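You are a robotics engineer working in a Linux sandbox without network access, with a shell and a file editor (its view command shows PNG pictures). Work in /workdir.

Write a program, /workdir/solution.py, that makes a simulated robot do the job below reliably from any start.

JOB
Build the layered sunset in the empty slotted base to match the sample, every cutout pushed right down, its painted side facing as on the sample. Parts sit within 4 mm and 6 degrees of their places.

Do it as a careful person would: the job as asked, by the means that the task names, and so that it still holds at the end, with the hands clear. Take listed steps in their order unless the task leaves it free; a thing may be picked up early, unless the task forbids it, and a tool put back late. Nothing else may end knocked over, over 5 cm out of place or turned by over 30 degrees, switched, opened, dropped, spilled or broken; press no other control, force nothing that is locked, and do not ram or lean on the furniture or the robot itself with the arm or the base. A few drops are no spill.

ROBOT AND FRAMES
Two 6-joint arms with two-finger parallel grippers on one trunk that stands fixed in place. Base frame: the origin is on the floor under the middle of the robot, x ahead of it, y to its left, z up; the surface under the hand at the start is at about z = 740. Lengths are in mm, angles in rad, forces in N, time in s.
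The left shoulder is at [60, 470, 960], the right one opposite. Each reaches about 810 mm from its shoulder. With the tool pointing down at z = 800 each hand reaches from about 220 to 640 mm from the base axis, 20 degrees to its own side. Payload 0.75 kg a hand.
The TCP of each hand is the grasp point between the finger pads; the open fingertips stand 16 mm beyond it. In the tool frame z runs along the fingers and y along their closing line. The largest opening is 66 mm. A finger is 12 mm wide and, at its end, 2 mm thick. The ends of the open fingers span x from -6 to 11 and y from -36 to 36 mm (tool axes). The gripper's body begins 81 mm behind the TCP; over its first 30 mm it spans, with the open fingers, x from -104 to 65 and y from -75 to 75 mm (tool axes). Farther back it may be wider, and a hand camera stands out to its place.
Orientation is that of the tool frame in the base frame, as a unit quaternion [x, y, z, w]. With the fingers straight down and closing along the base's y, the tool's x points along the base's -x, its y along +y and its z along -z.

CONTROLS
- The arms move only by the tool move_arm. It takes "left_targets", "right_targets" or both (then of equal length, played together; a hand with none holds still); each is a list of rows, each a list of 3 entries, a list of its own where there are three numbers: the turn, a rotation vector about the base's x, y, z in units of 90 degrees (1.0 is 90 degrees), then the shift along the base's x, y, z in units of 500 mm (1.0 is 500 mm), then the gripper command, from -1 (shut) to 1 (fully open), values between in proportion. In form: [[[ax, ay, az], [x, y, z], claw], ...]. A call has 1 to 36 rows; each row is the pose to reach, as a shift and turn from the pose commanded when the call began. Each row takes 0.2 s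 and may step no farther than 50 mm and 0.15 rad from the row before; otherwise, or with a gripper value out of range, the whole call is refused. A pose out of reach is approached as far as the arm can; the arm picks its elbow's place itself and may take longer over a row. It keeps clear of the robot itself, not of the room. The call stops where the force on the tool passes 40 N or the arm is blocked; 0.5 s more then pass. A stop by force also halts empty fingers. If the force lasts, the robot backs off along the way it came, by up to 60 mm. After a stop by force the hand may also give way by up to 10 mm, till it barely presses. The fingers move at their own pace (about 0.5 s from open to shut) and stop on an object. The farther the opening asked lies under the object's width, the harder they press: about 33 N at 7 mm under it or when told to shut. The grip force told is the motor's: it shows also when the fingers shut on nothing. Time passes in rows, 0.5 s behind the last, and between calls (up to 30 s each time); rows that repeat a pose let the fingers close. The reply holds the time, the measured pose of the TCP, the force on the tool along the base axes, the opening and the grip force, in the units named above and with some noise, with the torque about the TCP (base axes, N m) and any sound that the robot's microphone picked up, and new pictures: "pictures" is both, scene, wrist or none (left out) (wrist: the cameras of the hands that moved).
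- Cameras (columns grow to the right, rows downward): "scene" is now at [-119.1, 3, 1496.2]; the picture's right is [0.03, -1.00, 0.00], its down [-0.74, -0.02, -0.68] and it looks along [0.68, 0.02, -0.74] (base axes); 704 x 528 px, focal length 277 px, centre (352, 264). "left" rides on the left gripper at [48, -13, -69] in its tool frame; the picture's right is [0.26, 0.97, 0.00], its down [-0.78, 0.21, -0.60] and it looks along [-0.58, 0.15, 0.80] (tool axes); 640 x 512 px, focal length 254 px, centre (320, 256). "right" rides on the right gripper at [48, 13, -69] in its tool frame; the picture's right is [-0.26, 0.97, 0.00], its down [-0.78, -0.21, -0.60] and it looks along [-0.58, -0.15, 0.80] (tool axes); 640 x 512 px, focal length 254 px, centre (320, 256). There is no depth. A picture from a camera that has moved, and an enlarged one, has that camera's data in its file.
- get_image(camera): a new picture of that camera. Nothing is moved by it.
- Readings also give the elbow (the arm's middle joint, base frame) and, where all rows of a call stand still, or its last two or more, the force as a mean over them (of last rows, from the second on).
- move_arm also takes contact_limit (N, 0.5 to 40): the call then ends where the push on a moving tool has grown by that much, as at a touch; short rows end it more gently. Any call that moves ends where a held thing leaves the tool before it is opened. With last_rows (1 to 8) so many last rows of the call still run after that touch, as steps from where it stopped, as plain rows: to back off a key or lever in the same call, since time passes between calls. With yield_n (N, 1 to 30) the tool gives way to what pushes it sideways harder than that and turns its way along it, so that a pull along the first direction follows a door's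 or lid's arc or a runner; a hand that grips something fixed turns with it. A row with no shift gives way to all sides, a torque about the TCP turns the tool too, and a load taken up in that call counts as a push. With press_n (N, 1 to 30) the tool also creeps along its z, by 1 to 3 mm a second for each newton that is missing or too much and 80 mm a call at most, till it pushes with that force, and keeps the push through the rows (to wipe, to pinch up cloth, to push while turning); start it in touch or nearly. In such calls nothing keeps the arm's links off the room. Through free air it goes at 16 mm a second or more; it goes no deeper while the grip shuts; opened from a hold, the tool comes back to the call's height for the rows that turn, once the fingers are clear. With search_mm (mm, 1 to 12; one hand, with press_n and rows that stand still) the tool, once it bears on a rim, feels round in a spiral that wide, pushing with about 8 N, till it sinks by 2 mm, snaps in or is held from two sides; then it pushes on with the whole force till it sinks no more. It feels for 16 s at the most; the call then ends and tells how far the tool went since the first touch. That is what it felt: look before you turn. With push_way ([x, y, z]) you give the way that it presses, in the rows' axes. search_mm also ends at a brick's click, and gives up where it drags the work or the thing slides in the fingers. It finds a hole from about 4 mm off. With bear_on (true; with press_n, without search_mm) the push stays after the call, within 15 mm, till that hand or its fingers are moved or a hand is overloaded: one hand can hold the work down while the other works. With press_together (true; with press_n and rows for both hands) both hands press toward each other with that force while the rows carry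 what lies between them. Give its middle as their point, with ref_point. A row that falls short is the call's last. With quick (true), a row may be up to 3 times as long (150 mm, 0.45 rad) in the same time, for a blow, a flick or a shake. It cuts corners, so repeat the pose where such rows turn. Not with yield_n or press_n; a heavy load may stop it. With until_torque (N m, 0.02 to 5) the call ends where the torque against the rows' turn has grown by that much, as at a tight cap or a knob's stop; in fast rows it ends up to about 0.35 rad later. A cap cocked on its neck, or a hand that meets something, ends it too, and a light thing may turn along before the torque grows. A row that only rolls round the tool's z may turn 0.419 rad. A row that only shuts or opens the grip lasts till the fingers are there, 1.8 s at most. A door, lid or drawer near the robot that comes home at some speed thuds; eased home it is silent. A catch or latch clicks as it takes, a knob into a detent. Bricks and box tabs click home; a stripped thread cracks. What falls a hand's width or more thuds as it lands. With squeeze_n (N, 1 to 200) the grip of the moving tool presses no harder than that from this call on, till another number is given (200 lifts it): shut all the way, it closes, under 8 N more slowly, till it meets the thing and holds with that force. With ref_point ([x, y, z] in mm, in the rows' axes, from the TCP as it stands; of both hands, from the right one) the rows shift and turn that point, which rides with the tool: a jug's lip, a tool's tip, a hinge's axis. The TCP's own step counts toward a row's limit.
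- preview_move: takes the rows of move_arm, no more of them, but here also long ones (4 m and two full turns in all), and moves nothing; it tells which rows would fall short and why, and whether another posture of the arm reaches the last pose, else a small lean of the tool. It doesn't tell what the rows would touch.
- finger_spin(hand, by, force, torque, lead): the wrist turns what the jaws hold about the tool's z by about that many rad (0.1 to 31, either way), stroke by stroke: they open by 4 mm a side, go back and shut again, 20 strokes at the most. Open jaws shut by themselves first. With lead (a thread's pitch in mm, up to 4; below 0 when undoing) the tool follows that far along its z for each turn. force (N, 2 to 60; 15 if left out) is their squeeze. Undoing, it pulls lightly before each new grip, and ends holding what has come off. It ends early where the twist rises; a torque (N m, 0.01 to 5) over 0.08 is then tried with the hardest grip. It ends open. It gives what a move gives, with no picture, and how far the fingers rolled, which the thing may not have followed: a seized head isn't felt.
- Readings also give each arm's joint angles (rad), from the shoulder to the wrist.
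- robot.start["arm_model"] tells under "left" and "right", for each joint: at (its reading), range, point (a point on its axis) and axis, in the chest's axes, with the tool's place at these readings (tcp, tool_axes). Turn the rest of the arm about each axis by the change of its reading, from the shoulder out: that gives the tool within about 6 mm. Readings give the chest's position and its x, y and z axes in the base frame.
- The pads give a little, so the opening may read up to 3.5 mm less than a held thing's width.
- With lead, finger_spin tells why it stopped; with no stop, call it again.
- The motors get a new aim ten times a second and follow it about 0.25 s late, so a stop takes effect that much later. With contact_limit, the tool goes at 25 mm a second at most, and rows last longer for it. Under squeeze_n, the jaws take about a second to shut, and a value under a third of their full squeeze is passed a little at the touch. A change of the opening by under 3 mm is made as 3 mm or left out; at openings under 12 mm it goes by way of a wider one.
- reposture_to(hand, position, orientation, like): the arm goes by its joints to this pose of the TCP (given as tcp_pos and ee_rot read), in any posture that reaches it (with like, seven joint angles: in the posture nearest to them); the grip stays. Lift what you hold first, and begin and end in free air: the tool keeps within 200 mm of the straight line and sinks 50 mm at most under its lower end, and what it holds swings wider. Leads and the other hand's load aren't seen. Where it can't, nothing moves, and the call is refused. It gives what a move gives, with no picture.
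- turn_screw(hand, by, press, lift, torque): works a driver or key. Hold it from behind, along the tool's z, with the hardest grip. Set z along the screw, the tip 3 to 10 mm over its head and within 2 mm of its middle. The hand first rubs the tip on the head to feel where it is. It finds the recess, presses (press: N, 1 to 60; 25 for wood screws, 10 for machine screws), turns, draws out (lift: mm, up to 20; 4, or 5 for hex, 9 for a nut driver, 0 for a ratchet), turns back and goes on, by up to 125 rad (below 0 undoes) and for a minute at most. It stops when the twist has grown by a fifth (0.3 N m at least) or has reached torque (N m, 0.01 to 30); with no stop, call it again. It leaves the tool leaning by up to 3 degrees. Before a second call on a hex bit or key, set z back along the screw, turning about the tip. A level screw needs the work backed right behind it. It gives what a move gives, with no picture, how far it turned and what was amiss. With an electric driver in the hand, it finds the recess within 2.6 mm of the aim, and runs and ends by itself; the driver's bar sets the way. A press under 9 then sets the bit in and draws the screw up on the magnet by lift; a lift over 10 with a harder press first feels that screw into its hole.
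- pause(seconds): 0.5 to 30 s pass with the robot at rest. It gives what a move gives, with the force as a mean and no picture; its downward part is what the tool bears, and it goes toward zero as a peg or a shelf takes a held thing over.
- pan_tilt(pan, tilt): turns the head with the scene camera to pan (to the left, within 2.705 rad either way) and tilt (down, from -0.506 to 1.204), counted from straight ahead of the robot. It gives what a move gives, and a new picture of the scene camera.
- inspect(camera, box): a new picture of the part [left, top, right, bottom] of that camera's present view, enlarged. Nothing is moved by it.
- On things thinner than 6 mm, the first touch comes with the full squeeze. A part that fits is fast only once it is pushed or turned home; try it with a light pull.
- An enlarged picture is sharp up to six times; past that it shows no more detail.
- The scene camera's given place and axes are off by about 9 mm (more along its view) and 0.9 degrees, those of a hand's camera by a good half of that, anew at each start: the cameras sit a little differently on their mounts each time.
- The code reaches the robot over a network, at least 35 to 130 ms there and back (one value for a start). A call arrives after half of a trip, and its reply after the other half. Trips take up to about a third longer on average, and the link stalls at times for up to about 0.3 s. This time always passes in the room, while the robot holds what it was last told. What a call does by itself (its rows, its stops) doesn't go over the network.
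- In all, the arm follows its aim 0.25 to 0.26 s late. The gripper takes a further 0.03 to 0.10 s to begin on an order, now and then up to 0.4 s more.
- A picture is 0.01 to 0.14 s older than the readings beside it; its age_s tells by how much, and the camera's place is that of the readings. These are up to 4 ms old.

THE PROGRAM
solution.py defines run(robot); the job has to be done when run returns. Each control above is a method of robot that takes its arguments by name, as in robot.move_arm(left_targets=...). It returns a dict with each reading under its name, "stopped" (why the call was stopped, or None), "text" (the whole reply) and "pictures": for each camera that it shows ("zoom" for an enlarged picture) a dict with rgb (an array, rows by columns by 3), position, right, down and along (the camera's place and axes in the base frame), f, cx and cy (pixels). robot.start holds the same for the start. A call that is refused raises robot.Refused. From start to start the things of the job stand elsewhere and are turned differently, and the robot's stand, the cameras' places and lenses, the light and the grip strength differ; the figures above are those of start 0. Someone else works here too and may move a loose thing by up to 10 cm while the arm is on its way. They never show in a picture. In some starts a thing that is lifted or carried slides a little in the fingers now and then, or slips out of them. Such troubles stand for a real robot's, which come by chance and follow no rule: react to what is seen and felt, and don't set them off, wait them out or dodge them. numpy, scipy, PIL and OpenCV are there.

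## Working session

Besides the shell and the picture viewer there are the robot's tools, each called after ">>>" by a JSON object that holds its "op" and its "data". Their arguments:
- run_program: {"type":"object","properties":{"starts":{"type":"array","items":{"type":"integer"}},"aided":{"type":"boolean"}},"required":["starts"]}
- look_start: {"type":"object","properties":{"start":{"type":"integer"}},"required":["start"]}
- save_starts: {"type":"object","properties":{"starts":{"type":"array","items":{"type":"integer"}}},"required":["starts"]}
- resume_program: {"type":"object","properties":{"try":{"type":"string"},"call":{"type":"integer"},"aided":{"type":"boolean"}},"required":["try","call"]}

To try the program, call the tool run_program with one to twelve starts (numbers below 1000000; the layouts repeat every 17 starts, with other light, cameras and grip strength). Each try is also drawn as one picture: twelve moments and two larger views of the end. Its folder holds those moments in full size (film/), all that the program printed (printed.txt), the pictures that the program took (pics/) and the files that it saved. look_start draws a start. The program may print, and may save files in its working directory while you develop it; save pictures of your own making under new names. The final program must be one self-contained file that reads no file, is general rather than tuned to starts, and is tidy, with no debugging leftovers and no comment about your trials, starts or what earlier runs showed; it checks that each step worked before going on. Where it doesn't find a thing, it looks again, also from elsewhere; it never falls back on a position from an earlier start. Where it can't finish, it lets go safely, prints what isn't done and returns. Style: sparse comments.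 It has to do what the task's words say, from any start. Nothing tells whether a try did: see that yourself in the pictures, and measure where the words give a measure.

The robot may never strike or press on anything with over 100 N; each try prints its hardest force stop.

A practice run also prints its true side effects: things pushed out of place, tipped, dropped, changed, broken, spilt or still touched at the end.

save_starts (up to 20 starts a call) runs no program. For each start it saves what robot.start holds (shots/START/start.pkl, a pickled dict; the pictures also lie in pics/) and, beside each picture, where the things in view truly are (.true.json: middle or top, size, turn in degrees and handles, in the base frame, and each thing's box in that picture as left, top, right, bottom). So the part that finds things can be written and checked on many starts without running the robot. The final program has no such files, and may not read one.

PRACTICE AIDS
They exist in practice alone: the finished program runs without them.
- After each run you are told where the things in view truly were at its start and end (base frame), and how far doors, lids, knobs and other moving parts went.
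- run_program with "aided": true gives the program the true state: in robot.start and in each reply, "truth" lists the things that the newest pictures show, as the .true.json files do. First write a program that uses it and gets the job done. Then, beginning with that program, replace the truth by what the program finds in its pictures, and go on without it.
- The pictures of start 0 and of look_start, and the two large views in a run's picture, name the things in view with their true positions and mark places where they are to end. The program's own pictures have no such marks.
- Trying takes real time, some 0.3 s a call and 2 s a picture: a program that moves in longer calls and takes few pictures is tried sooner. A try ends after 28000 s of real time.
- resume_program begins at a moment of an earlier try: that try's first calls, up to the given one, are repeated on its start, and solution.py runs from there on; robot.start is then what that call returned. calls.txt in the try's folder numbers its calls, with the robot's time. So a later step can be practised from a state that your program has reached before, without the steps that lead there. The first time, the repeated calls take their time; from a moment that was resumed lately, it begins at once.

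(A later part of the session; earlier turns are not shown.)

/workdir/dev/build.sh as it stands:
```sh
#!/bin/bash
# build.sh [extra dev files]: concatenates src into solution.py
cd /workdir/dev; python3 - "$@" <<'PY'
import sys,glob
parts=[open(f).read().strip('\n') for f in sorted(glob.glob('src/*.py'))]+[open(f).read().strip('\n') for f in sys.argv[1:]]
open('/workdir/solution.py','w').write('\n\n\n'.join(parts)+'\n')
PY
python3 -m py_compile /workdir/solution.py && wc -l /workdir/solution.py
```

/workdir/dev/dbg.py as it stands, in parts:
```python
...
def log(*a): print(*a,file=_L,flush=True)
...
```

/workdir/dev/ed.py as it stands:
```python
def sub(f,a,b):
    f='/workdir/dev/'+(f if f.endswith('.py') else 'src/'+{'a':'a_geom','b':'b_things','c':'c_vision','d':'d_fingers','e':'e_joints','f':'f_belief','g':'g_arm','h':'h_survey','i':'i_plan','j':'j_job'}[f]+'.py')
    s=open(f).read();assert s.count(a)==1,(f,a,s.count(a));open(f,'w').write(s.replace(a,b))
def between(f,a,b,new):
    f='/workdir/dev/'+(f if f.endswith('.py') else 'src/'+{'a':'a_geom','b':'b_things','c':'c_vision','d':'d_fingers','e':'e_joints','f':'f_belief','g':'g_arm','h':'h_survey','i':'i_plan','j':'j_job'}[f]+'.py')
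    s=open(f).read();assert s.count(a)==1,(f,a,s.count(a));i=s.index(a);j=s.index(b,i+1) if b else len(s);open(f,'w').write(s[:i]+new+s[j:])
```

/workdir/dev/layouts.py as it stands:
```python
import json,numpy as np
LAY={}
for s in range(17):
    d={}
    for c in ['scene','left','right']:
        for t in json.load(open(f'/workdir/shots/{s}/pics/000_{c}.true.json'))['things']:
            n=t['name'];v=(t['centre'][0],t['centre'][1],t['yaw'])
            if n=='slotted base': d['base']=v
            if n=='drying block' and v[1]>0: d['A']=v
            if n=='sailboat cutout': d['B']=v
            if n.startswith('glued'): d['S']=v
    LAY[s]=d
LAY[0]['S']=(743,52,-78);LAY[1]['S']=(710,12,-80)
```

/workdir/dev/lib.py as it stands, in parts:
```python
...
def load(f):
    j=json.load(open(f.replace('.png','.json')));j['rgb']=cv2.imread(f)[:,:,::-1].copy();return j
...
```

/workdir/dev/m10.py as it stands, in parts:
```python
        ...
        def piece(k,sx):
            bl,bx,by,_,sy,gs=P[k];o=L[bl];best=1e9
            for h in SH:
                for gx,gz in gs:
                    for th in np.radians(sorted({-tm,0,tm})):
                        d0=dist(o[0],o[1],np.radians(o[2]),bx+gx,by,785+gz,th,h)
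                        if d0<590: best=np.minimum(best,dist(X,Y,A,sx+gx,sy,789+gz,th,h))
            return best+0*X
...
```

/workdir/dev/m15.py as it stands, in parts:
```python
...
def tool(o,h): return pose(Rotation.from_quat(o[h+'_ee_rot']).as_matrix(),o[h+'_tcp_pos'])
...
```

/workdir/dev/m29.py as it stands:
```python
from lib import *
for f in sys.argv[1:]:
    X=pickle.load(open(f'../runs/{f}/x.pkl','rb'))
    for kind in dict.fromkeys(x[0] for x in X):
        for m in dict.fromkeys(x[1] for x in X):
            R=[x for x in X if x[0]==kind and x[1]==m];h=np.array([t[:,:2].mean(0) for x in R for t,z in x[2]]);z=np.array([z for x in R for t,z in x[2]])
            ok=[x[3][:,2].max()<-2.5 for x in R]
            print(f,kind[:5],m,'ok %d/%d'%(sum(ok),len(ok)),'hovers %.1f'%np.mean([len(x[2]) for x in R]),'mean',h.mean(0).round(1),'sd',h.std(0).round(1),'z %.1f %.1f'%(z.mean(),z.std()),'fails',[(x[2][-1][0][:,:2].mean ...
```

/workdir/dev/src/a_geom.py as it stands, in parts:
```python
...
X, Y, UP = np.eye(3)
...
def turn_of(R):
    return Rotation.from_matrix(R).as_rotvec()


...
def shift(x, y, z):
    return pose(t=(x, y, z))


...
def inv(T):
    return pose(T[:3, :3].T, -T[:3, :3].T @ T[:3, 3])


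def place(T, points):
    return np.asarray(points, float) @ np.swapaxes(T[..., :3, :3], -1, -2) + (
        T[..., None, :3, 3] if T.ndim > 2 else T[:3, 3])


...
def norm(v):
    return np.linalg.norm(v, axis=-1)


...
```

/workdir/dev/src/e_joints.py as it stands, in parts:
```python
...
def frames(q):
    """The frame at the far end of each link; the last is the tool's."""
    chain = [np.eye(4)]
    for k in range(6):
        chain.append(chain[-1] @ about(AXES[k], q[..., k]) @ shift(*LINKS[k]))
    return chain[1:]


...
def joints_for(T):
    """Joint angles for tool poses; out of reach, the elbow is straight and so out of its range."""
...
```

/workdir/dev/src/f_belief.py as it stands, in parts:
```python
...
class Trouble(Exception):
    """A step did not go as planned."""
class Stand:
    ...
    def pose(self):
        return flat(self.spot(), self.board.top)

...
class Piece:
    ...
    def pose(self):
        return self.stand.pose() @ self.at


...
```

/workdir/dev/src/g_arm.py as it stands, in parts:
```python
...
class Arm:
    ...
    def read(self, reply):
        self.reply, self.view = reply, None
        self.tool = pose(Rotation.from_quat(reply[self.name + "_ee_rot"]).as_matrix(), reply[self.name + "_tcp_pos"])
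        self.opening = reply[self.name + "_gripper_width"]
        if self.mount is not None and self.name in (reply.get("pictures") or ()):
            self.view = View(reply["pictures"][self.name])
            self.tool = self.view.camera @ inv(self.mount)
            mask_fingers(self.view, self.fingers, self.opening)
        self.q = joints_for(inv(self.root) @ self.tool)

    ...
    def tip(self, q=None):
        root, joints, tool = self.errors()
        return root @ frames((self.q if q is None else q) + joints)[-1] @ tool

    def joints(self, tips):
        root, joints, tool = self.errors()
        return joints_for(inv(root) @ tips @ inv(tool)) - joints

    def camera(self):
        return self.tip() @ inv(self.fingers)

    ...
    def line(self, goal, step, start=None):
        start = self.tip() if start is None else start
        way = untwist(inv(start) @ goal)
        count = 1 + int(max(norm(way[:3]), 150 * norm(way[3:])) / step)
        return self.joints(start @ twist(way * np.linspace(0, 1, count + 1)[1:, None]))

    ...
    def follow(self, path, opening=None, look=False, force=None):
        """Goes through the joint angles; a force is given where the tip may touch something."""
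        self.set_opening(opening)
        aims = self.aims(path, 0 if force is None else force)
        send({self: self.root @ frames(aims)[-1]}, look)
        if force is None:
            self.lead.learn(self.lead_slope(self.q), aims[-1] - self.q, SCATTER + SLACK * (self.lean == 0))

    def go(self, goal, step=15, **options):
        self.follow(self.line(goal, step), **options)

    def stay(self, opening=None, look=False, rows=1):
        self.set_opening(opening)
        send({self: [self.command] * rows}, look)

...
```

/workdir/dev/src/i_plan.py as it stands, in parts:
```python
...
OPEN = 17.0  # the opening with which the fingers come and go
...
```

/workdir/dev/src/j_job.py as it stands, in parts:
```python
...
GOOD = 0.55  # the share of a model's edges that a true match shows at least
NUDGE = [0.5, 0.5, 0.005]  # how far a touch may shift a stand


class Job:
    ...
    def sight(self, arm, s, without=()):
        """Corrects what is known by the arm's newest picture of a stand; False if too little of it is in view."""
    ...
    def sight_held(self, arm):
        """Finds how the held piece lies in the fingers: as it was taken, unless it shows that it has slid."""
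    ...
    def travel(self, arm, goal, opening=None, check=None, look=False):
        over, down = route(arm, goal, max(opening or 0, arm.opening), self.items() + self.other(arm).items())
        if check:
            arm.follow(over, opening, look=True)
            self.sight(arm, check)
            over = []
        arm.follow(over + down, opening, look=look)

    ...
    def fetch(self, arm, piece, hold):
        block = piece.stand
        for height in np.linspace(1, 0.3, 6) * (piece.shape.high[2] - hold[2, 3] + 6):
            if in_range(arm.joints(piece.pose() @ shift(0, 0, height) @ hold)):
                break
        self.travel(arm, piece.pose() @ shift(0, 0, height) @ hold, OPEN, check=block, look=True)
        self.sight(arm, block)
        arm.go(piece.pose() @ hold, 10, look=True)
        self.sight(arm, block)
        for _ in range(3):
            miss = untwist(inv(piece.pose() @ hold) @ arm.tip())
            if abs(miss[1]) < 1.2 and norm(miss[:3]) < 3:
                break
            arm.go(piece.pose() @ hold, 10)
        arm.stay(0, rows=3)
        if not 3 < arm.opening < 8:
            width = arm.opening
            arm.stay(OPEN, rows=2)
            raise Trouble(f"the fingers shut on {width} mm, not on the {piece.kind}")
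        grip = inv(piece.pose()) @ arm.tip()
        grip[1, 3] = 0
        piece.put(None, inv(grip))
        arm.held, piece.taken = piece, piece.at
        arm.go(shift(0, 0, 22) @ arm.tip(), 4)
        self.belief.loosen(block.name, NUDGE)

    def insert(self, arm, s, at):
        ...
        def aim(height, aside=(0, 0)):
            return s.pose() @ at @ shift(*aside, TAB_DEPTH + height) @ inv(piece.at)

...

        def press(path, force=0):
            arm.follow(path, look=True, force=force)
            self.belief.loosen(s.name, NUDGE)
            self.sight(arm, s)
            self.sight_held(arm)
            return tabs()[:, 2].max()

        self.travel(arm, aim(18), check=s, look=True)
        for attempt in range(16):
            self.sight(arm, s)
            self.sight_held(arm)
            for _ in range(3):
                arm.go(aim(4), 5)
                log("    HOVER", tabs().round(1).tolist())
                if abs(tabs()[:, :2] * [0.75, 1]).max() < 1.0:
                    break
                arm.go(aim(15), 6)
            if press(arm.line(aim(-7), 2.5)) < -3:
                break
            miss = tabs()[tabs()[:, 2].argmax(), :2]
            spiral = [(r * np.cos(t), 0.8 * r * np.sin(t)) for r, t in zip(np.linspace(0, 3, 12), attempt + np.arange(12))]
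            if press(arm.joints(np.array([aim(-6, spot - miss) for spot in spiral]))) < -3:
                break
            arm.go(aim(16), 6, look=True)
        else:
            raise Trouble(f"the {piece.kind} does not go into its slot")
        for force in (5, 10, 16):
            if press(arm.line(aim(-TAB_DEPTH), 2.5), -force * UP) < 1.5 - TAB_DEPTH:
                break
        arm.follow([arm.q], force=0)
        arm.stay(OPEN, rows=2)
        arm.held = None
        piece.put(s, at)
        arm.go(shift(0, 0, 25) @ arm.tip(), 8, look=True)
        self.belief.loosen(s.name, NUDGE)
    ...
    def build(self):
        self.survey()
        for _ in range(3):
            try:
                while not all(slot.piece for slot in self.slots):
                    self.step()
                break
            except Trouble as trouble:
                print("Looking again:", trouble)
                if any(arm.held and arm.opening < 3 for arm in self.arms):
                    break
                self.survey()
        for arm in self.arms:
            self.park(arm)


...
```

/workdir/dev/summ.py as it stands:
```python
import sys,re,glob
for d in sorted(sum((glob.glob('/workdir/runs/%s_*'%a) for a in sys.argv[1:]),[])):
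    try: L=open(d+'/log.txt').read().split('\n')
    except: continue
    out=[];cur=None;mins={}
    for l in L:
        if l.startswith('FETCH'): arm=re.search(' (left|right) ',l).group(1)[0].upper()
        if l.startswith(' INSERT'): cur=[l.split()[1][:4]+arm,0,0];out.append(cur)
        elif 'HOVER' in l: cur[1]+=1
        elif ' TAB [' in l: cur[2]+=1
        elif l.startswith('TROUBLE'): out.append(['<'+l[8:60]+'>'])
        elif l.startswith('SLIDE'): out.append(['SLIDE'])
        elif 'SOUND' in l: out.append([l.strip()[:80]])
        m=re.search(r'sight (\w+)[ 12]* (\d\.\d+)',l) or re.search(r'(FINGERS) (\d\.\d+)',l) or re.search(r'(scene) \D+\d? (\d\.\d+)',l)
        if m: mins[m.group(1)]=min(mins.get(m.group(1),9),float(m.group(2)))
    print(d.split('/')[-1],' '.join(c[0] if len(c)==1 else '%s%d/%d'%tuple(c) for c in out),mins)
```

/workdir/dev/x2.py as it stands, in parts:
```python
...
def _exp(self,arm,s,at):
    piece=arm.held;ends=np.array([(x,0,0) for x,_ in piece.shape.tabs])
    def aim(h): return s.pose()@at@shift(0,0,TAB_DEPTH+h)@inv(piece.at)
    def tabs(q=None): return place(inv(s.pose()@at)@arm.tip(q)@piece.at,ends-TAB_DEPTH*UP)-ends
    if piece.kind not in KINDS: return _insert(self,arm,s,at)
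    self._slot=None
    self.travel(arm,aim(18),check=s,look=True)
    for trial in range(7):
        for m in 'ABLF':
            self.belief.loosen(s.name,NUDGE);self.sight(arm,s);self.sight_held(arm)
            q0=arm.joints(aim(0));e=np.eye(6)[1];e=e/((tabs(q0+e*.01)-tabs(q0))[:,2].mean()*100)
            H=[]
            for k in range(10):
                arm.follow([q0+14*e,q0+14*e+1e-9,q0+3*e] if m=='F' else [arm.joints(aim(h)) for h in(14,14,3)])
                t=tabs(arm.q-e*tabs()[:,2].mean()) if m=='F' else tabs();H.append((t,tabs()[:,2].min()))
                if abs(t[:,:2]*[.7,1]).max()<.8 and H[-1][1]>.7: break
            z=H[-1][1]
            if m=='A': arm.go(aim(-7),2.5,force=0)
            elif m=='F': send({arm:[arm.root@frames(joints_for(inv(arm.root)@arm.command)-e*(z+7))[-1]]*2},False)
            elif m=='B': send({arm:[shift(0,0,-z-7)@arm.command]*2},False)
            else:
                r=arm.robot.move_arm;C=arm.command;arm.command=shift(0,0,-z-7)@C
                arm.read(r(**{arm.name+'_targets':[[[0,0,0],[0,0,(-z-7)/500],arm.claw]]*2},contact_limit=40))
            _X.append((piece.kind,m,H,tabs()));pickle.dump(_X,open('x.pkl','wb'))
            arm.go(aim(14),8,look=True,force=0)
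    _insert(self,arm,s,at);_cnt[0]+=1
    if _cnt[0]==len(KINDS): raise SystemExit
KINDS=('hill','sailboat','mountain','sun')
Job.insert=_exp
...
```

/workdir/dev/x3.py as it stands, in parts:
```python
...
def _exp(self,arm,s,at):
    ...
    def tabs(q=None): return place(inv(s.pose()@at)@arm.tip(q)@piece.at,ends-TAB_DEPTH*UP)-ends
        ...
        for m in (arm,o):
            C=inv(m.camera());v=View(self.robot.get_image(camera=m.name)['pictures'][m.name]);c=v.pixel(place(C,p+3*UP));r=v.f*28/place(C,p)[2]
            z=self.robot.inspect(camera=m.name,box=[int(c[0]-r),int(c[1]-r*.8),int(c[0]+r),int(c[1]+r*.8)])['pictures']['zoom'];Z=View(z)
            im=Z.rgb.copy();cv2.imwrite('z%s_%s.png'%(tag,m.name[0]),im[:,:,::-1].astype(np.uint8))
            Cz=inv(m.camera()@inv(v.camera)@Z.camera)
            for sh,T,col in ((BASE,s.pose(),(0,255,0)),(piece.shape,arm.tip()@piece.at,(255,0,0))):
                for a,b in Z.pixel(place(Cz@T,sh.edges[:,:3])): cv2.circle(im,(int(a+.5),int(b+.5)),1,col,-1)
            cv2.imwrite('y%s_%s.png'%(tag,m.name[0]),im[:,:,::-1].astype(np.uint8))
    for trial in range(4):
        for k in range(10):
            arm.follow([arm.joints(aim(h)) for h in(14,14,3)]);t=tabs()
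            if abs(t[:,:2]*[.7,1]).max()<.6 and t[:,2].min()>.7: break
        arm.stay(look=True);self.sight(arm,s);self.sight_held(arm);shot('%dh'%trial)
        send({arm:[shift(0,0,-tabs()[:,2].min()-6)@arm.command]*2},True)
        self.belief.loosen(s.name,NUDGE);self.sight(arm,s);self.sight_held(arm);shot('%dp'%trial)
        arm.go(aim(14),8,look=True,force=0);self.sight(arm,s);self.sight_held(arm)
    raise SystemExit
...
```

```bash
cd /workdir/dev; cat > m30.py <<'E'
from lib import *
for f in sys.argv[1:]:
    D=pickle.load(open(f'../runs/{f}/x.pkl','rb'))
    for n in ('right','left'):
        R=[d for d in D if d[0]==n];M0=inv(R[0][1])@R[0][2]
        for _,T,C,q,w,root in R[:14]:
            M=inv(T)@C;q6=np.delete(q,2);Tq=root@frames(joints_for(inv(root)@T))[-1]
            print(n[0],M[:3,3].round(1),(turn_of(M[:3,:3]@M0[:3,:3].T)*1e3).round(1),'w',w,'q',q6.round(2),'pos',T[:3,3].round())
E
python3 m30.py 025_start0 025_start12
```

```text
r [ 49.3  13.8 -69.7] [0. 0. 0.] w 66.0 q [0.9  0.26 1.27 0.   1.64 0.9 ] pos [ 327. -135. 1050.]
r [ 48.   14.4 -70.1] [ 2.4 -1.   0.4] w 66.0 q [-0.03 -0.45  2.35  0.03  0.78 -0.78] pos [ 356. -474.  982.]
r [ 48.   14.4 -70.1] [ 2.2 -0.9  0.4] w 66.0 q [-0.03 -0.45  2.35  0.03  0.78 -0.78] pos [ 356. -474.  982.]
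r [ 49.5  13.4 -69.9] [-0.1  1.1  0.8] w 17.0 q [ 0.57  0.24  1.48 -0.02  1.44  1.01] pos [ 417. -245.  992.]
r [ 47.8  14.8 -69.4] [ 2.1  0.8 -0. ] w 65.8 q [ 0.71  0.06  1.63  0.    1.3  -0.2 ] pos [ 368. -204. 1024.]
r [ 46.5  13.6 -69.7] [ 0.6  2.2 -1.4] w 7.7 q [ 0.85  0.01  1.86  0.    0.9  -0.87] pos [ 339. -150.  985.]
r [ 49.2  13.2 -70.2] [ 2.1  1.  -0.8] w 66.0 q [-0.08 -0.44  2.13  0.01  1.09  0.16] pos [ 354. -492. 1035.]
r [ 49.4  12.8 -69.6] [1.6 1.5 0.8] w 8.4 q [-0.08 -0.38  2.15 -0.    1.31  0.48] pos [ 308. -490. 1000.]
r [ 49.3  12.9 -69.6] [1.8 0.7 1.2] w 8.4 q [-0.08 -0.38  2.15 -0.    1.32  0.48] pos [ 308. -489. 1000.]
r [ 49.   14.3 -69.7] [ 1.1  0.2 -0.4] w 65.8 q [0.38 0.04 1.63 0.   1.46 0.1 ] pos [ 405. -330. 1029.]
r [ 46.6  14.1 -69.5] [ 2.   1.  -0.7] w 16.8 q [ 0.51 -0.52  2.2   0.01  1.16 -0.96] pos [ 288. -342. 1027.]
r [ 46.4  13.6 -69.6] [ 1.8  2.3 -1. ] w 16.8 q [ 0.49 -0.09  1.93  0.    0.93 -1.41] pos [ 407. -285.  997.]
r [ 46.6  14.1 -69.8] [1.4 1.6 0.4] w 66.0 q [ 0.2  -0.3   2.21  0.    0.83 -1.23] pos [ 384. -403.  980.]
r [ 48.5  14.2 -70.1] [ 1.   0.  -0.1] w 17.0 q [ 0.13 -0.72  2.35  0.01  1.06 -0.12] pos [ 290. -437. 1025.]
l [ 47.1 -13.3 -68.4] [0. 0. 0.] w 66.0 q [0.72 0.19 1.44 0.   1.53 0.72] pos [ 368.  198. 1023.]
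l [ 47.4 -13.1 -68.5] [-0.4 -0.2  1.3] w 17.3 q [0.76 0.06 1.65 0.01 1.35 0.4 ] pos [ 343.  198. 1018.]
l [ 47.4 -13.1 -68.6] [-0.3 -0.1  1.4] w 17.3 q [0.76 0.06 1.65 0.01 1.35 0.4 ] pos [ 343.  198. 1018.]
l [ 47.5 -13.1 -68.6] [1.3 1.  2. ] w 8.9 q [ 0.7  -0.21  2.12  0.    0.91  0.47] pos [321. 250. 976.]
l [ 47.5 -13.  -68.3] [-0.2 -0.7  1.6] w 8.9 q [ 0.35 -0.24  2.12  0.02  0.85 -0.53] pos [390. 345. 991.]
l [ 47.8 -13.2 -68.7] [0.8 2.  1.2] w 65.8 q [ 0.54 -0.39  2.32  0.    0.71  1.02] pos [333. 305. 981.]
l [ 47.6 -12.1 -68.4] [1.1 1.  1.4] w 65.8 q [ 0.97  0.13  1.75  0.    0.91 -0.78] pos [316.  96. 973.]
l [ 47.5 -12.8 -68.9] [0.3 0.2 1.9] w 7.7 q [ 0.68 -0.13  1.89  0.    1.15 -0.34] pos [ 340.  242. 1014.]
l [ 47.3 -12.7 -68.9] [1.  1.6 1. ] w 7.7 q [ 0.68 -0.13  1.89  0.    1.15 -0.33] pos [ 339.  243. 1014.]
l [ 47.6 -13.  -68.7] [1.6 0.9 1.8] w 7.7 q [ 0.24 -0.09  1.92  0.    1.08  0.52] pos [417. 382. 990.]
l [ 47.1 -12.5 -68.5] [-0.8  1.6  2.3] w 7.7 q [ 0.86  0.01  1.82  0.    1.18 -0.3 ] pos [310. 183. 987.]
l [ 47.5 -12.8 -68.3] [ 0.9 -1.   1.6] w 16.6 q [ 0.19 -0.16  1.92 -0.    1.   -0.38] pos [ 435.  400. 1024.]
l [ 48.  -13.3 -68.3] [1.2 0.8 1.1] w 66.0 q [ 0.51 -0.05  1.95  0.01  1.    1.13] pos [389. 285. 972.]
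l [ 47.2 -12.1 -68.4] [-0.1  0.7  1.1] w 66.0 q [ 0.67 -0.26  1.98 -0.    1.27 -1.06] pos [ 299.  280. 1023.]
r [ 43.9  12.1 -66.3] [0. 0. 0.] w 65.9 q [0.96 0.52 0.98 0.   1.66 0.95] pos [ 346.  -64. 1011.]
r [ 44.6  11.  -66.2] [ 1.3 -0.3  1.4] w 65.9 q [-0.03 -0.46  2.34  0.03  0.8  -0.78] pos [ 357. -475.  985.]
r [ 44.7  11.1 -66.1] [ 1.9 -2.   1.7] w 65.9 q [-0.03 -0.46  2.34  0.03  0.8  -0.78] pos [ 356. -475.  985.]
r [ 44.3  12.8 -66.5] [0.6 0.3 0.3] w 17.2 q [ 0.58  0.25  1.47 -0.01  1.46  1.02] pos [ 415. -242.  994.]
r [ 44.6  11.1 -66.2] [ 1.8  0.9 -0.1] w 65.9 q [ 0.71  0.07  1.62  0.    1.3  -0.19] pos [ 370. -203. 1023.]
r [ 45.8  10.3 -66.1] [ 2.   0.1 -0.3] w 7.8 q [ 0.86  0.02  1.84 -0.01  0.9  -0.87] pos [ 339. -149.  986.]
r [ 44.1  12.2 -66. ] [ 0.1 -0.8  1.2] w 65.5 q [-0.07 -0.44  2.13  0.01  1.09  0.16] pos [ 355. -490. 1035.]
r [ 44.5  12.6 -66.7] [-0.8  1.  -0.4] w 7.1 q [-0.08 -0.37  2.15  0.    1.32  0.48] pos [ 308. -490. 1000.]
r [ 44.4  12.6 -66.7] [-0.5  1.7 -0.2] w 7.1 q [-0.08 -0.37  2.15  0.    1.32  0.48] pos [ 308. -490. 1000.]
r [ 44.1  11.2 -66.5] [ 1.4 -0.   0.9] w 65.9 q [0.39 0.05 1.62 0.   1.47 0.12] pos [ 406. -326. 1029.]
r [ 45.7  10.3 -66. ] [ 1.4 -0.2 -0.4] w 17.2 q [ 0.52 -0.52  2.2  -0.    1.16 -0.94] pos [ 287. -339. 1027.]
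r [ 46.3  10.7 -65.8] [ 2.8  0.8 -0.2] w 17.2 q [ 0.51 -0.09  1.93 -0.02  0.94 -1.38] pos [ 405. -281.  999.]
r [ 45.6  10.9 -65.8] [ 1.7 -0.8  0.6] w 65.9 q [ 0.22 -0.3   2.21 -0.01  0.82 -1.19] pos [ 383. -400.  980.]
r [ 44.2  11.5 -65.6] [1.1 0.1 0.7] w 16.8 q [ 0.15 -0.72  2.34 -0.    1.08 -0.1 ] pos [ 289. -435. 1028.]
l [ 48.2 -12.5 -68.9] [0. 0. 0.] w 65.9 q [ 0.48  0.08  1.62 -0.    1.47  0.48] pos [ 394.  296. 1018.]
l [ 48.3 -12.5 -68.9] [ 0.4 -0.1  0.4] w 17.2 q [0.76 0.05 1.66 0.   1.33 0.4 ] pos [ 344.  199. 1016.]
l [ 48.3 -12.5 -68.9] [ 0.4 -0.   0.5] w 17.2 q [0.76 0.05 1.66 0.   1.33 0.4 ] pos [ 344.  200. 1015.]
l [ 48.5 -12.6 -68.9] [0.2 0.  1.4] w 8.4 q [ 0.7  -0.2   2.11  0.    0.92  0.48] pos [322. 247. 978.]
l [ 48.5 -12.8 -69.1] [-0.6  1.8  1. ] w 8.4 q [ 0.35 -0.25  2.11  0.01  0.85 -0.52] pos [392. 346. 996.]
l [ 48.1 -12.3 -69. ] [-0.  -1.4  1.9] w 65.7 q [ 0.54 -0.39  2.31 -0.    0.72  1.02] pos [333. 306. 980.]
l [ 47.9 -13.1 -68.9] [0.5 4.  1.9] w 65.7 q [ 0.97  0.13  1.74  0.    0.92 -0.78] pos [315.  96. 973.]
l [ 48.3 -13.1 -68.9] [-0.6  0.7  1.3] w 7.1 q [ 0.68 -0.13  1.89 -0.    1.15 -0.34] pos [ 340.  244. 1015.]
l [ 48.2 -13.1 -68.8] [-0.8  0.9  1.2] w 7.1 q [ 0.68 -0.13  1.89 -0.    1.16 -0.34] pos [ 340.  244. 1015.]
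l [ 48.4 -12.3 -68.9] [0.4 0.4 0.8] w 7.1 q [ 0.24 -0.08  1.92  0.    1.09  0.52] pos [417. 382. 991.]
l [ 48.3 -13.2 -69.2] [-1.6  1.   0.7] w 7.1 q [ 0.85  0.01  1.82  0.    1.17 -0.31] pos [312. 185. 986.]
l [ 48.6 -12.8 -69. ] [-1.4  0.2  1.2] w 17.2 q [ 0.19 -0.16  1.92  0.    1.   -0.38] pos [ 435.  398. 1023.]
l [ 48.2 -12.3 -68.7] [0.1 0.7 1.2] w 65.9 q [ 0.51 -0.04  1.94  0.    1.    1.14] pos [391. 285. 972.]
l [ 47.9 -13.3 -68.9] [1.2 1.7 0.2] w 65.9 q [ 0.67 -0.26  1.98  0.    1.28 -1.07] pos [ 299.  280. 1022.]
```

```bash
cd /workdir/dev; python3 - <<'E'
from lib import *
for f in ('025_start0','025_start12'):
    D=pickle.load(open(f'../runs/{f}/x.pkl','rb'))
    for n in ('right','left'):
        R=[d for d in D if d[0]==n]
        A=np.concatenate([np.c_[d[1][:3,:3],np.eye(3)] for d in R]);y=np.concatenate([d[2][:3,3]-d[1][:3,3] for d in R])
        x=np.linalg.lstsq(A,y,rcond=None)[0];print(f,n,x,(A@x-y).reshape(-1,3).std(0),np.mean([turn_of(d[1][:3,:3].T@d[2][:3,:3]) for d in R],0).round(4).tolist())
E
```

```text
025_start0 right [ 47.75  12.81 -69.11  -1.44   1.08   0.44] [0.13 0.16 0.14] [-0.4476, -0.583, 1.7598]
025_start0 left [ 47.8  -12.64 -69.38   0.46  -0.59  -0.77] [0.14 0.16 0.22] [-0.544, -0.4191, 1.2648]
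025_start12 right [ 45.6   11.98 -66.45   1.53  -0.06   0.07] [0.17 0.17 0.16] [-0.4495, -0.5829, 1.7578]
025_start12 left [ 47.86 -12.71 -68.91  -0.55   0.2   -0.14] [0.15 0.12 0.16] [-0.5457, -0.4178, 1.2625]
```

```bash
cd /workdir/dev; python3 - <<'E'
from ed import *
sub('g',"            self.tool = self.view.camera @ inv(self.mount)\n","            self.tool[:3, :3] = self.view.camera[:3, :3] @ self.mount[:3, :3].T  # told with more digits\n")
sub('x2.py',"range(7)","range(4)")
sub('x2.py',"for m in 'ABLF'","for m in 'AB'")
sub('x2.py',"KINDS=('hill','sailboat','mountain','sun')","KINDS=('hill','sailboat','mountain','sun','wave','cloud','sky','tall pine')")
sub('x2.py',"==len(KINDS)","==len(KINDS)+1")
E
./build.sh dbg.py x2.py
```

```text
1589 /workdir/solution.py
```

>>> {"op": "run_program", "data": {"starts": [0], "aided": true}}

```text
start 0: the program ran to its end; ended at 1133 s after 577 calls; force stops 0; side effects: none; picture: runs/026_start0/film.png
truly, at the start (base frame, mm): slotted base middle [442.0, -63.0, 752.0], turned -15.0 degrees; sky panel middle [484.0, 275.0, 828.0], turned -96.0 degrees; lighthouse cutout middle [439.0, 375.0, 793.0], turned -96.0 degrees; cloud cutout middle [430.0, 291.0, 804.0], turned -96.0 degrees; tall pine cutout middle [420.0, 196.0, 791.0], turned -96.0 degrees; hill cutout middle [380.0, 341.0, 773.0], turned -96.0 degrees; short pine cutout middle [366.0, 207.0, 779.0], turned -96.0 degrees; mountain cutout middle [550.0, -345.0, 788.0], turned -87.0 degrees; sun cutout middle [490.0, -258.0, 804.0], turned -87.0 degrees; sailboat cutout middle [495.0, -348.0, 788.0], turned -87.0 degrees; cloud cutout middle [499.0, -437.0, 804.0], turned -87.0 degrees; wave cutout middle [440.0, -350.0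, 763.0], turned -87.0 degrees; drying block middle [429.0, 281.0, 750.0], turned -96.0 degrees; drying block middle [495.0, -348.0, 750.0], turned -87.0 degrees
truly, at the end (base frame, mm): slotted base middle [332.0, -53.0, 752.0], turned -47.0 degrees; sky panel middle [373.0, -14.0, 832.0], turned -47.0 degrees; lighthouse cutout middle [375.0, -139.0, 797.0], turned -46.0 degrees; cloud cutout middle [306.0, 16.0, 808.0], turned -47.0 degrees; tall pine cutout middle [224.0, -19.0, 795.0], turned -46.0 degrees; hill cutout middle [267.0, -23.0, 777.0], turned -47.0 degrees; short pine cutout middle [260.0, -57.0, 783.0], turned -47.0 degrees; mountain cutout middle [333.0, -53.0, 792.0], turned -47.0 degrees; sun cutout middle [353.0, -34.0, 808.0], turned -47.0 degrees; sailboat cutout middle [330.0, -91.0, 792.0], turned -47.0 degrees; cloud cutout middle [399.0, -83.0, 808.0], turned -47.0 degrees; wave cutout middle [327.0, -129.0, 767.0], turned -47.0 degrees; drying block middle [428.0, 281.0, 750.0], turned -96.0 degrees; drying block middle [494.0, -348.0, 750.0], turned -87.0 degrees
```

```bash
cd /workdir/dev; python3 m29.py 026_start0; python3 summ.py 026
```

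```text
026_start0 wave A ok 4/4 hovers 2.8 mean [ 0.5 -0.2] sd [0.5 1. ] z 2.7 1.2 fails []
026_start0 wave B ok 4/4 hovers 1.8 mean [0.4 0.3] sd [0.4 0.9] z 3.0 1.1 fails []
026_start0 hill A ok 3/4 hovers 4.0 mean [-0.1 -0.2] sd [1.2 1. ] z 2.0 1.2 fails [([-0.9, -0.5], [0.0, -0.9])]
026_start0 hill B ok 3/4 hovers 3.2 mean [0.2 0. ] sd [1.  1.1] z 3.4 1.2 fails [([0.9, -0.4], [0.2, -0.9])]
026_start0 sailb A ok 4/4 hovers 1.5 mean [-0.2 -0.7] sd [0.5 1.1] z 2.9 0.6 fails []
026_start0 sailb B ok 4/4 hovers 1.5 mean [-0.5  0.8] sd [0.4 0.9] z 3.7 1.2 fails []
026_start0 cloud A ok 8/8 hovers 2.0 mean [ 0.1 -0.1] sd [1.7 0.6] z 3.2 1.6 fails []
026_start0 cloud B ok 8/8 hovers 1.9 mean [ 0.3 -0.2] sd [1.  1.2] z 3.4 1.1 fails []
026_start0 mount A ok 4/4 hovers 4.8 mean [-0.4  0. ] sd [0.9 1.4] z 2.6 1.2 fails []
026_start0 mount B ok 4/4 hovers 1.2 mean [ 0.4 -0.2] sd [0.2 0.5] z 3.3 1.3 fails []
026_start0 sun A ok 3/4 hovers 3.0 mean [0.5 0.2] sd [0.9 1.3] z 2.4 1.3 fails [([0.0, 0.2], [0.5, 5.1])]
026_start0 sun B ok 4/4 hovers 2.8 mean [ 0.6 -0.1] sd [0.5 1.1] z 3.1 0.7 fails []
026_start0 sky A ok 3/4 hovers 3.8 mean [-0.2  0.8] sd [1.2 0.7] z 3.0 1.0 fails [([1.1, 0.1], [5.0, -0.6])]
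026_start0 sky B ok 1/4 hovers 5.5 mean [0.  0.4] sd [1.3 1.4] z 2.6 1.0 fails [([0.4, -0.3], [3.1, -0.6]), ([1.0, -0.2], [5.0, -1.3]), ([-0.1, 1.9], [4.3, 1.1])]
026_start0 tall  A ok 4/4 hovers 2.8 mean [ 0.3 -0.7] sd [0.6 0.8] z 3.1 1.3 fails []
026_start0 tall  B ok 4/4 hovers 3.2 mean [ 0.3 -0.3] sd [1.2 0.8] z 3.0 1.1 fails []
026_start0 SLIDE waveR1/3 shorL3/6 lighL6/8 hillL1/3 sailR3/3 clouR1/3 mounR1/3 sunR2/3 clouL2/5 skyL3/3 tallL1/3 {'scene': 0.74, 'FINGERS': 0.86, 'base': 0.75, 'block': 0.79}
```

```bash
cd /workdir/dev; python3 - <<'E'
from ed import *
between('j',"        self.travel(arm, aim(18), check=s, look=True)\n        for attempt","        for force in (5, 10, 16):","""        self.travel(arm, aim(18), check=s, look=True)
        for aside in ASIDE:
            self.sight(arm, s)
            self.sight_held(arm)
            for _ in range(6):  # where the arm comes to rest is partly chance, so it tries till that is over the slot
                arm.follow(arm.joints(np.array([aim(height, aside) for height in (14, 14, 3.5)])))
                log("    HOVER", tabs().round(1).tolist())
                if abs((tabs()[:, :2] - aside) * [0.7, 1]).max() < 0.8:
                    break
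            if press(arm.line(aim(-7, aside), 2.5)) < -3.5:
                break
            arm.go(aim(16), 6, look=True, force=0)
        else:
            raise Trouble(f"the {piece.kind} does not go into its slot")
""")
sub('j',"NUDGE = [0.5, 0.5, 0.005]  # how far a touch may shift a stand\n","""NUDGE = [0.5, 0.5, 0.005]  # how far a touch may shift a stand
ASIDE = [(0, 0)] * 3 + [(1.3, 0), (-1.3, 0), (0, 1), (0, -1), (2.5, 0), (-2.5, 0), (0, 2), (0, -2), (0, 0)]
""")
between('j',"        self.travel(arm, piece.pose() @ shift(0, 0, height) @ hold, OPEN","        arm.stay(0, rows=3)","""
        def miss(above):
            return place(inv(piece.pose()), arm.tip()[:3, 3]) - hold[:3, 3] - above * UP

        self.travel(arm, piece.pose() @ shift(0, 0, height) @ hold, OPEN, check=block, look=True)
        for _ in range(5):
            self.sight(arm, block)
            if abs(miss(height)[1]) < 2:
                arm.go(piece.pose() @ hold, 6, look=True, force=0)
                self.sight(arm, block)
                if abs(miss(0)[2]) < 7:
                    break
            arm.go(piece.pose() @ shift(0, 0, height) @ hold, 10, look=True)
        else:
            raise Trouble(f"the fingers do not get round the {piece.kind}")
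        for _ in range(3):
            if abs(miss(0)[1]) < 1.2 and norm(miss(0)) < 3:
                break
            arm.go(piece.pose() @ hold, 10)
""")
sub('j',"""                print("Looking again:", trouble)
""","""                print("Looking again:", trouble)
""")
sub('j',"        for _ in range(3):\n            try:","        for _ in range(6):\n            try:")
E
./build.sh dbg.py
```

```text
1559 /workdir/solution.py
```

>>> {"op": "run_program", "data": {"starts": [1,2,3,5,6,7], "aided": true}}

```text
start 1: the program ran to its end; ended at 530 s after 228 calls; force stops 0; side effects: none; picture: runs/027_start1/film.png
truly, at the start (base frame, mm): slotted base middle [420.0, 88.0, 752.0], turned -95.0 degrees; sky panel middle [520.0, 398.0, 828.0], turned -94.0 degrees; lighthouse cutout middle [471.0, 496.0, 793.0], turned -94.0 degrees; cloud cutout middle [465.0, 411.0, 804.0], turned -94.0 degrees; tall pine cutout middle [459.0, 317.0, 791.0], turned -94.0 degrees; hill cutout middle [414.0, 460.0, 773.0], turned -94.0 degrees; short pine cutout middle [405.0, 325.0, 779.0], turned -94.0 degrees; mountain cutout middle [526.0, -243.0, 788.0], turned -108.0 degrees; sun cutout middle [501.0, -141.0, 804.0], turned -108.0 degrees; sailboat cutout middle [473.0, -227.0, 788.0], turned -108.0 degrees; cloud cutout middle [446.0, -312.0, 804.0], turned -108.0 degrees; wave cutout middle [421.0, -210.0, 763.0], turned -108.0 degrees; drying block middle [465.0, 401.0, 750.0], turned -94.0 degrees; drying block middle [473.0, -227.0, 750.0], turned -108.0 degrees
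truly, at the end (base frame, mm): slotted base middle [420.0, 88.0, 752.0], turned -95.0 degrees; sky panel middle [476.0, 83.0, 832.0], turned -95.0 degrees; lighthouse cutout middle [383.0, 0.0, 797.0], turned -95.0 degrees; cloud cutout middle [455.0, 153.0, 808.0], turned -95.0 degrees; tall pine cutout middle [374.0, 191.0, 795.0], turned -95.0 degrees; hill cutout middle [399.0, 157.0, 777.0], turned -95.0 degrees; short pine cutout middle [369.0, 140.0, 783.0], turned -96.0 degrees; mountain cutout middle [420.0, 88.0, 792.0], turned -95.0 degrees; sun cutout middle [448.0, 85.0, 808.0], turned -95.0 degrees; sailboat cutout middle [390.0, 64.0, 792.0], turned -95.0 degrees; cloud cutout middle [442.0, 18.0, 808.0], turned -96.0 degrees; wave cutout middle [359.0, 42.0, 767.0], turned -95.0 degrees; drying block middle [464.0, 401.0, 750.0], turned -94.0 degrees
calls 228 cpu 62 placed 11

start 2: the program ran to its end; ended at 605 s after 227 calls; force stops 0; side effects: none; picture: runs/027_start2/film.png
truly, at the start (base frame, mm): slotted base middle [476.0, 75.0, 752.0], turned -32.0 degrees; sky panel middle [507.0, 371.0, 828.0], turned -114.0 degrees; lighthouse cutout middle [495.0, 480.0, 793.0], turned -114.0 degrees; cloud cutout middle [460.0, 402.0, 804.0], turned -114.0 degrees; tall pine cutout middle [422.0, 315.0, 791.0], turned -114.0 degrees; hill cutout middle [428.0, 466.0, 773.0], turned -114.0 degrees; short pine cutout middle [374.0, 342.0, 779.0], turned -114.0 degrees; mountain cutout middle [588.0, -276.0, 788.0], turned -75.0 degrees; sun cutout middle [512.0, -203.0, 804.0], turned -75.0 degrees; sailboat cutout middle [535.0, -290.0, 788.0], turned -75.0 degrees; cloud cutout middle [557.0, -377.0, 804.0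], turned -75.0 degrees; wave cutout middle [481.0, -304.0, 763.0], turned -75.0 degrees; drying block middle [456.0, 393.0, 750.0], turned -114.0 degrees; drying block middle [535.0, -290.0, 750.0], turned -75.0 degrees
truly, at the end (base frame, mm): slotted base middle [320.0, -9.0, 752.0], turned -65.0 degrees; sky panel middle [371.0, 15.0, 832.0], turned -65.0 degrees; lighthouse cutout middle [334.0, -104.0, 797.0], turned -65.0 degrees; cloud cutout middle [317.0, 64.0, 808.0], turned -64.0 degrees; tall pine cutout middle [228.0, 56.0, 795.0], turned -64.0 degrees; hill cutout middle [267.0, 39.0, 777.0], turned -65.0 degrees; short pine cutout middle [250.0, 9.0, 783.0], turned -64.0 degrees; mountain cutout middle [320.0, -10.0, 792.0], turned -65.0 degrees; sun cutout middle [346.0, 2.0, 808.0], turned -65.0 degrees; sailboat cutout middle [306.0, -45.0, 792.0], turned -65.0 degrees; cloud cutout middle [375.0, -59.0, 808.0], turned -65.0 degrees; wave cutout middle [292.0, -81.0, 767.0], turned -65.0 degrees; drying block middle [455.0, 394.0, 750.0], turned -114.0 degrees
Looking again: the fingertips slid off the base
Looking again: the fingertips slid off the base
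calls 227 cpu 73 placed 11

start 3: the program ran to its end; ended at 625 s after 241 calls; force stops 0; side effects: none; picture: runs/027_start3/film.png
truly, at the start (base frame, mm): slotted base middle [376.0, -63.0, 752.0], turned -167.0 degrees; sky panel middle [432.0, 195.0, 828.0], turned -113.0 degrees; lighthouse cutout middle [418.0, 304.0, 793.0], turned -113.0 degrees; cloud cutout middle [385.0, 226.0, 804.0], turned -113.0 degrees; tall pine cutout middle [348.0, 138.0, 791.0], turned -113.0 degrees; hill cutout middle [352.0, 289.0, 773.0], turned -113.0 degrees; short pine cutout middle [300.0, 164.0, 779.0], turned -113.0 degrees; mountain cutout middle [456.0, -336.0, 788.0], turned -94.0 degrees; sun cutout middle [407.0, -242.0, 804.0], turned -94.0 degrees; sailboat cutout middle [401.0, -332.0, 788.0], turned -94.0 degrees; cloud cutout middle [395.0, -422.0, 804.0], turned -94.0 degrees; wave cutout middle [346.0, -328.0, 763.0], turned -94.0 degrees; drying block middle [381.0, 217.0, 750.0], turned -113.0 degrees; drying block middle [401.0, -332.0, 750.0], turned -94.0 degrees; glued sunset sample middle [706.0, -57.0, 862.0], turned -84.0 degrees
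truly, at the end (base frame, mm): slotted base middle [346.0, -25.0, 752.0], turned 178.0 degrees; sky panel middle [343.0, -81.0, 832.0], turned 178.0 degrees; lighthouse cutout middle [254.0, 7.0, 797.0], turned 178.0 degrees; cloud cutout middle [276.0, -50.0, 808.0], turned 178.0 degrees; tall pine cutout middle [445.0, 27.0, 795.0], turned 178.0 degrees; hill cutout middle [412.0, 0.0, 777.0], turned 178.0 degrees; short pine cutout middle [393.0, 29.0, 783.0], turned 178.0 degrees; mountain cutout middle [345.0, -25.0, 792.0], turned 178.0 degrees; sun cutout middle [344.0, -53.0, 808.0], turned 178.0 degrees; sailboat cutout middle [321.0, 4.0, 792.0], turned 178.0 degrees; cloud cutout middle [413.0, -56.0, 808.0], turned 178.0 degrees; wave cutout middle [296.0, 33.0, 767.0], turned 178.0 degrees; drying block middle [400.0, -332.0, 750.0], turned -94.0 degrees
Looking again: the base is not where it was
Looking again: the fingertips slid off the base
calls 241 cpu 78 placed 11

start 5: the program ran to its end; ended at 541 s after 201 calls; force stops 0; side effects: bay sky is still touched; picture: runs/027_start5/film.png
truly, at the start (base frame, mm): slotted base middle [516.0, 55.0, 752.0], turned -174.0 degrees; sky panel middle [490.0, 334.0, 828.0], turned -108.0 degrees; lighthouse cutout middle [467.0, 441.0, 793.0], turned -108.0 degrees; cloud cutout middle [441.0, 361.0, 804.0], turned -108.0 degrees; tall pine cutout middle [411.0, 270.0, 791.0], turned -108.0 degrees; hill cutout middle [402.0, 420.0, 773.0], turned -108.0 degrees; short pine cutout middle [361.0, 292.0, 779.0], turned -108.0 degrees; mountain cutout middle [437.0, -255.0, 788.0], turned -56.0 degrees; sun cutout middle [341.0, -211.0, 804.0], turned -56.0 degrees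; sailboat cutout middle [391.0, -286.0, 788.0], turned -56.0 degrees; cloud cutout middle [442.0, -360.0, 804.0], turned -56.0 degrees; wave cutout middle [346.0, -317.0, 763.0], turned -56.0 degrees; drying block middle [438.0, 351.0, 750.0], turned -108.0 degrees; drying block middle [391.0, -286.0, 750.0], turned -56.0 degrees
truly, at the end (base frame, mm): slotted base middle [341.0, -3.0, 752.0], turned -170.0 degrees; sky panel middle [271.0, 470.0, 1030.0], turned -180.0 degrees; lighthouse cutout middle [245.0, 9.0, 797.0], turned -170.0 degrees; cloud cutout middle [278.0, -43.0, 808.0], turned -170.0 degrees; tall pine cutout middle [409.0, 271.0, 791.0], turned -108.0 degrees; hill cutout middle [401.0, 36.0, 777.0], turned -170.0 degrees; mountain cutout middle [341.0, -3.0, 792.0], turned -170.0 degrees; sun cutout middle [345.0, -31.0, 808.0], turned -170.0 degrees; sailboat cutout middle [310.0, 20.0, 792.0], turned -171.0 degrees; cloud cutout middle [412.0, -19.0, 808.0], turned -170.0 degrees; wave cutout middle [280.0, 43.0, 767.0], turned -170.0 degrees; drying block middle [436.0, 352.0, 750.0], turned -108.0 degrees; drying block middle [390.0, -287.0, 750.0], turned -56.0 degrees
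Looking again: the left arm has no clear way
Looking again: the left arm has no clear way
Looking again: the left arm has no clear way
Looking again: the left arm has no clear way
Looking again: the left arm has no clear way
Looking again: the left arm has no clear way
calls 201 cpu 78 placed 9

start 6: the program ran to its end; ended at 747 s after 301 calls; force stops 0; side effects: none; picture: runs/027_start6/film.png
truly, at the start (base frame, mm): slotted base middle [455.0, 82.0, 752.0], turned -5.0 degrees; sky panel middle [587.0, 320.0, 828.0], turned -95.0 degrees; lighthouse cutout middle [540.0, 419.0, 793.0], turned -95.0 degrees; cloud cutout middle [533.0, 335.0, 804.0], turned -95.0 degrees; tall pine cutout middle [524.0, 240.0, 791.0], turned -95.0 degrees; hill cutout middle [482.0, 384.0, 773.0], turned -95.0 degrees; short pine cutout middle [470.0, 250.0, 779.0], turned -95.0 degrees; mountain cutout middle [459.0, -192.0, 788.0], turned -94.0 degrees; sun cutout middle [410.0, -98.0, 804.0], turned -94.0 degrees; sailboat cutout middle [404.0, -188.0, 788.0], turned -94.0 degrees; cloud cutout middle [398.0, -278.0, 804.0], turned -94.0 degrees; wave cutout middle [349.0, -185.0, 763.0], turned -94.0 degrees; drying block middle [532.0, 325.0, 750.0], turned -95.0 degrees; drying block middle [404.0, -188.0, 750.0], turned -94.0 degrees
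truly, at the end (base frame, mm): slotted base middle [419.0, 47.0, 752.0], turned 14.0 degrees; sky panel middle [404.0, 101.0, 832.0], turned 14.0 degrees; lighthouse cutout middle [515.0, 42.0, 797.0], turned 15.0 degrees; cloud cutout middle [477.0, 90.0, 808.0], turned 14.0 degrees; tall pine cutout middle [337.0, -32.0, 795.0], turned 13.0 degrees; hill cutout middle [362.0, 3.0, 777.0], turned 14.0 degrees; short pine cutout middle [387.0, -19.0, 783.0], turned 15.0 degrees; mountain cutout middle [418.0, 46.0, 792.0], turned 14.0 degrees; sun cutout middle [411.0, 74.0, 808.0], turned 14.0 degrees; sailboat cutout middle [450.0, 26.0, 792.0], turned 14.0 degrees; cloud cutout middle [346.0, 57.0, 808.0], turned 14.0 degrees; wave cutout middle [482.0, 5.0, 767.0], turned 14.0 degrees
Looking again: the fingertips slid off the base
Looking again: the base is not where it was
Looking again: the fingertips slid off the base
calls 301 cpu 92 placed 11

start 7: the program ran to its end; ended at 525 s after 206 calls; force stops 0; side effects: none; picture: runs/027_start7/film.png
truly, at the start (base frame, mm): slotted base middle [398.0, 38.0, 752.0], turned -126.0 degrees; sky panel middle [380.0, 405.0, 828.0], turned -78.0 degrees; lighthouse cutout middle [306.0, 486.0, 793.0], turned -78.0 degrees; cloud cutout middle [324.0, 403.0, 804.0], turned -78.0 degrees; tall pine cutout middle [345.0, 310.0, 791.0], turned -78.0 degrees; hill cutout middle [261.0, 436.0, 773.0], turned -78.0 degrees; short pine cutout middle [290.0, 304.0, 779.0], turned -78.0 degrees; mountain cutout middle [399.0, -259.0, 788.0], turned -64.0 degrees; sun cutout middle [310.0, -202.0, 804.0], turned -64.0 degrees; sailboat cutout middle [350.0, -283.0, 788.0], turned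 -64.0 degrees; cloud cutout middle [389.0, -364.0, 804.0], turned -64.0 degrees; wave cutout middle [300.0, -307.0, 763.0], turned -64.0 degrees; drying block middle [327.0, 394.0, 750.0], turned -78.0 degrees; drying block middle [350.0, -283.0, 750.0], turned -64.0 degrees; glued sunset sample middle [687.0, 39.0, 862.0], turned -83.0 degrees
truly, at the end (base frame, mm): slotted base middle [329.0, 44.0, 752.0], turned -116.0 degrees; sky panel middle [379.0, 19.0, 832.0], turned -116.0 degrees; lighthouse cutout middle [263.0, -27.0, 797.0], turned -116.0 degrees; cloud cutout middle [383.0, 93.0, 808.0], turned -116.0 degrees; tall pine cutout middle [321.0, 157.0, 795.0], turned -116.0 degrees; hill cutout middle [332.0, 116.0, 777.0], turned -116.0 degrees; short pine cutout middle [298.0, 110.0, 783.0], turned -116.0 degrees; mountain cutout middle [328.0, 43.0, 792.0], turned -116.0 degrees; sun cutout middle [353.0, 31.0, 808.0], turned -116.0 degrees; sailboat cutout middle [292.0, 32.0, 792.0], turned -116.0 degrees; cloud cutout middle [324.0, -30.0, 808.0], turned -116.0 degrees; wave cutout middle [255.0, 22.0, 767.0], turned -116.0 degrees; drying block middle [325.0, 393.0, 750.0], turned -78.0 degrees; drying block middle [349.0, -283.0, 750.0], turned -64.0 degrees
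calls 206 cpu 57 placed 11
```

```bash
cd /workdir/dev; python3 summ.py 027
```

```text
027_start1 shorL4/3 hillL6/4 mounR7/5 sunR5/3 clouR5/3 waveR3/5 sailR6/5 lighL3/3 clouL7/5 skyL9/9 tallL1/3 {'scene': 0.85, 'FINGERS': 0.88, 'base': 0.72, 'block': 0.74}
027_start2 SLIDE <#21 the fingertips slid off the base> SLIDE <#38 the fingertips slid off the base> SLIDE waveR3/3 shorL3/3 sailR1/3 lighL5/3 hillL4/3 clouR2/3 mounR2/3 sunR1/3 clouL1/3 skyL1/3 tallL1/3 {'scene': 0.82, 'FINGERS': 0.87, 'base': 0.77, 'block': 0.82}
027_start3 SLIDE <#27 the base is not where it was> SLIDE <#42 the fingertips slid off the base> waveR6/5 tallL5/5 clouL2/3 hillL1/3 shorL1/3 mounR7/7 clouR1/3 sailR5/7 sunR4/3 skyL5/5 lighL2/3 {'scene': 0.82, 'FINGERS': 0.87, 'base': 0.4, 'block': 0.79}
027_start5 SLIDE hillL10/7 shorL3/3 clouR5/3 waveR1/3 lighL1/3 mounR2/5 sailR2/3 sunR1/3 clouL5/3 skyL0/0 <#194 the left arm has no clear way> skyL0/0 <#196 the left arm has no clear way> skyL0/0 <#197 the left arm has no clear way> skyL0/0 <#198 the left arm has no clear way> skyL0/0 <#199 the left arm has no clear way> skyL0/0 <#200 the left arm has no clear way> {'scene': 0.75, 'FINGERS': 0.91, 'base': 0.74, 'block': 0.82}
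027_start6 SLIDE <#21 the fingertips slid off the base> SLIDE <#28 the base is not where it was> SLIDE <#48 the fingertips slid off the base> lighL3/3 clouL7/5 shorL4/3 hillL8/7 mounR12/5 sunL1/3 waveR29/15 sailR1/3 clouR6/5 skyL3/3 tallL7/5 {'scene': 0.74, 'FINGERS': 0.93, 'base': 0.13, 'block': 0.8}
027_start7 SLIDE waveR2/3 shorL1/3 lighL2/3 hillL1/3 mounR2/3 sunR5/3 clouR4/3 sailR3/3 clouL1/3 skyL17/7 tallL1/3 {'scene': 0.85, 'FINGERS': 0.83, 'base': 0.77, 'block': 0.83}
```

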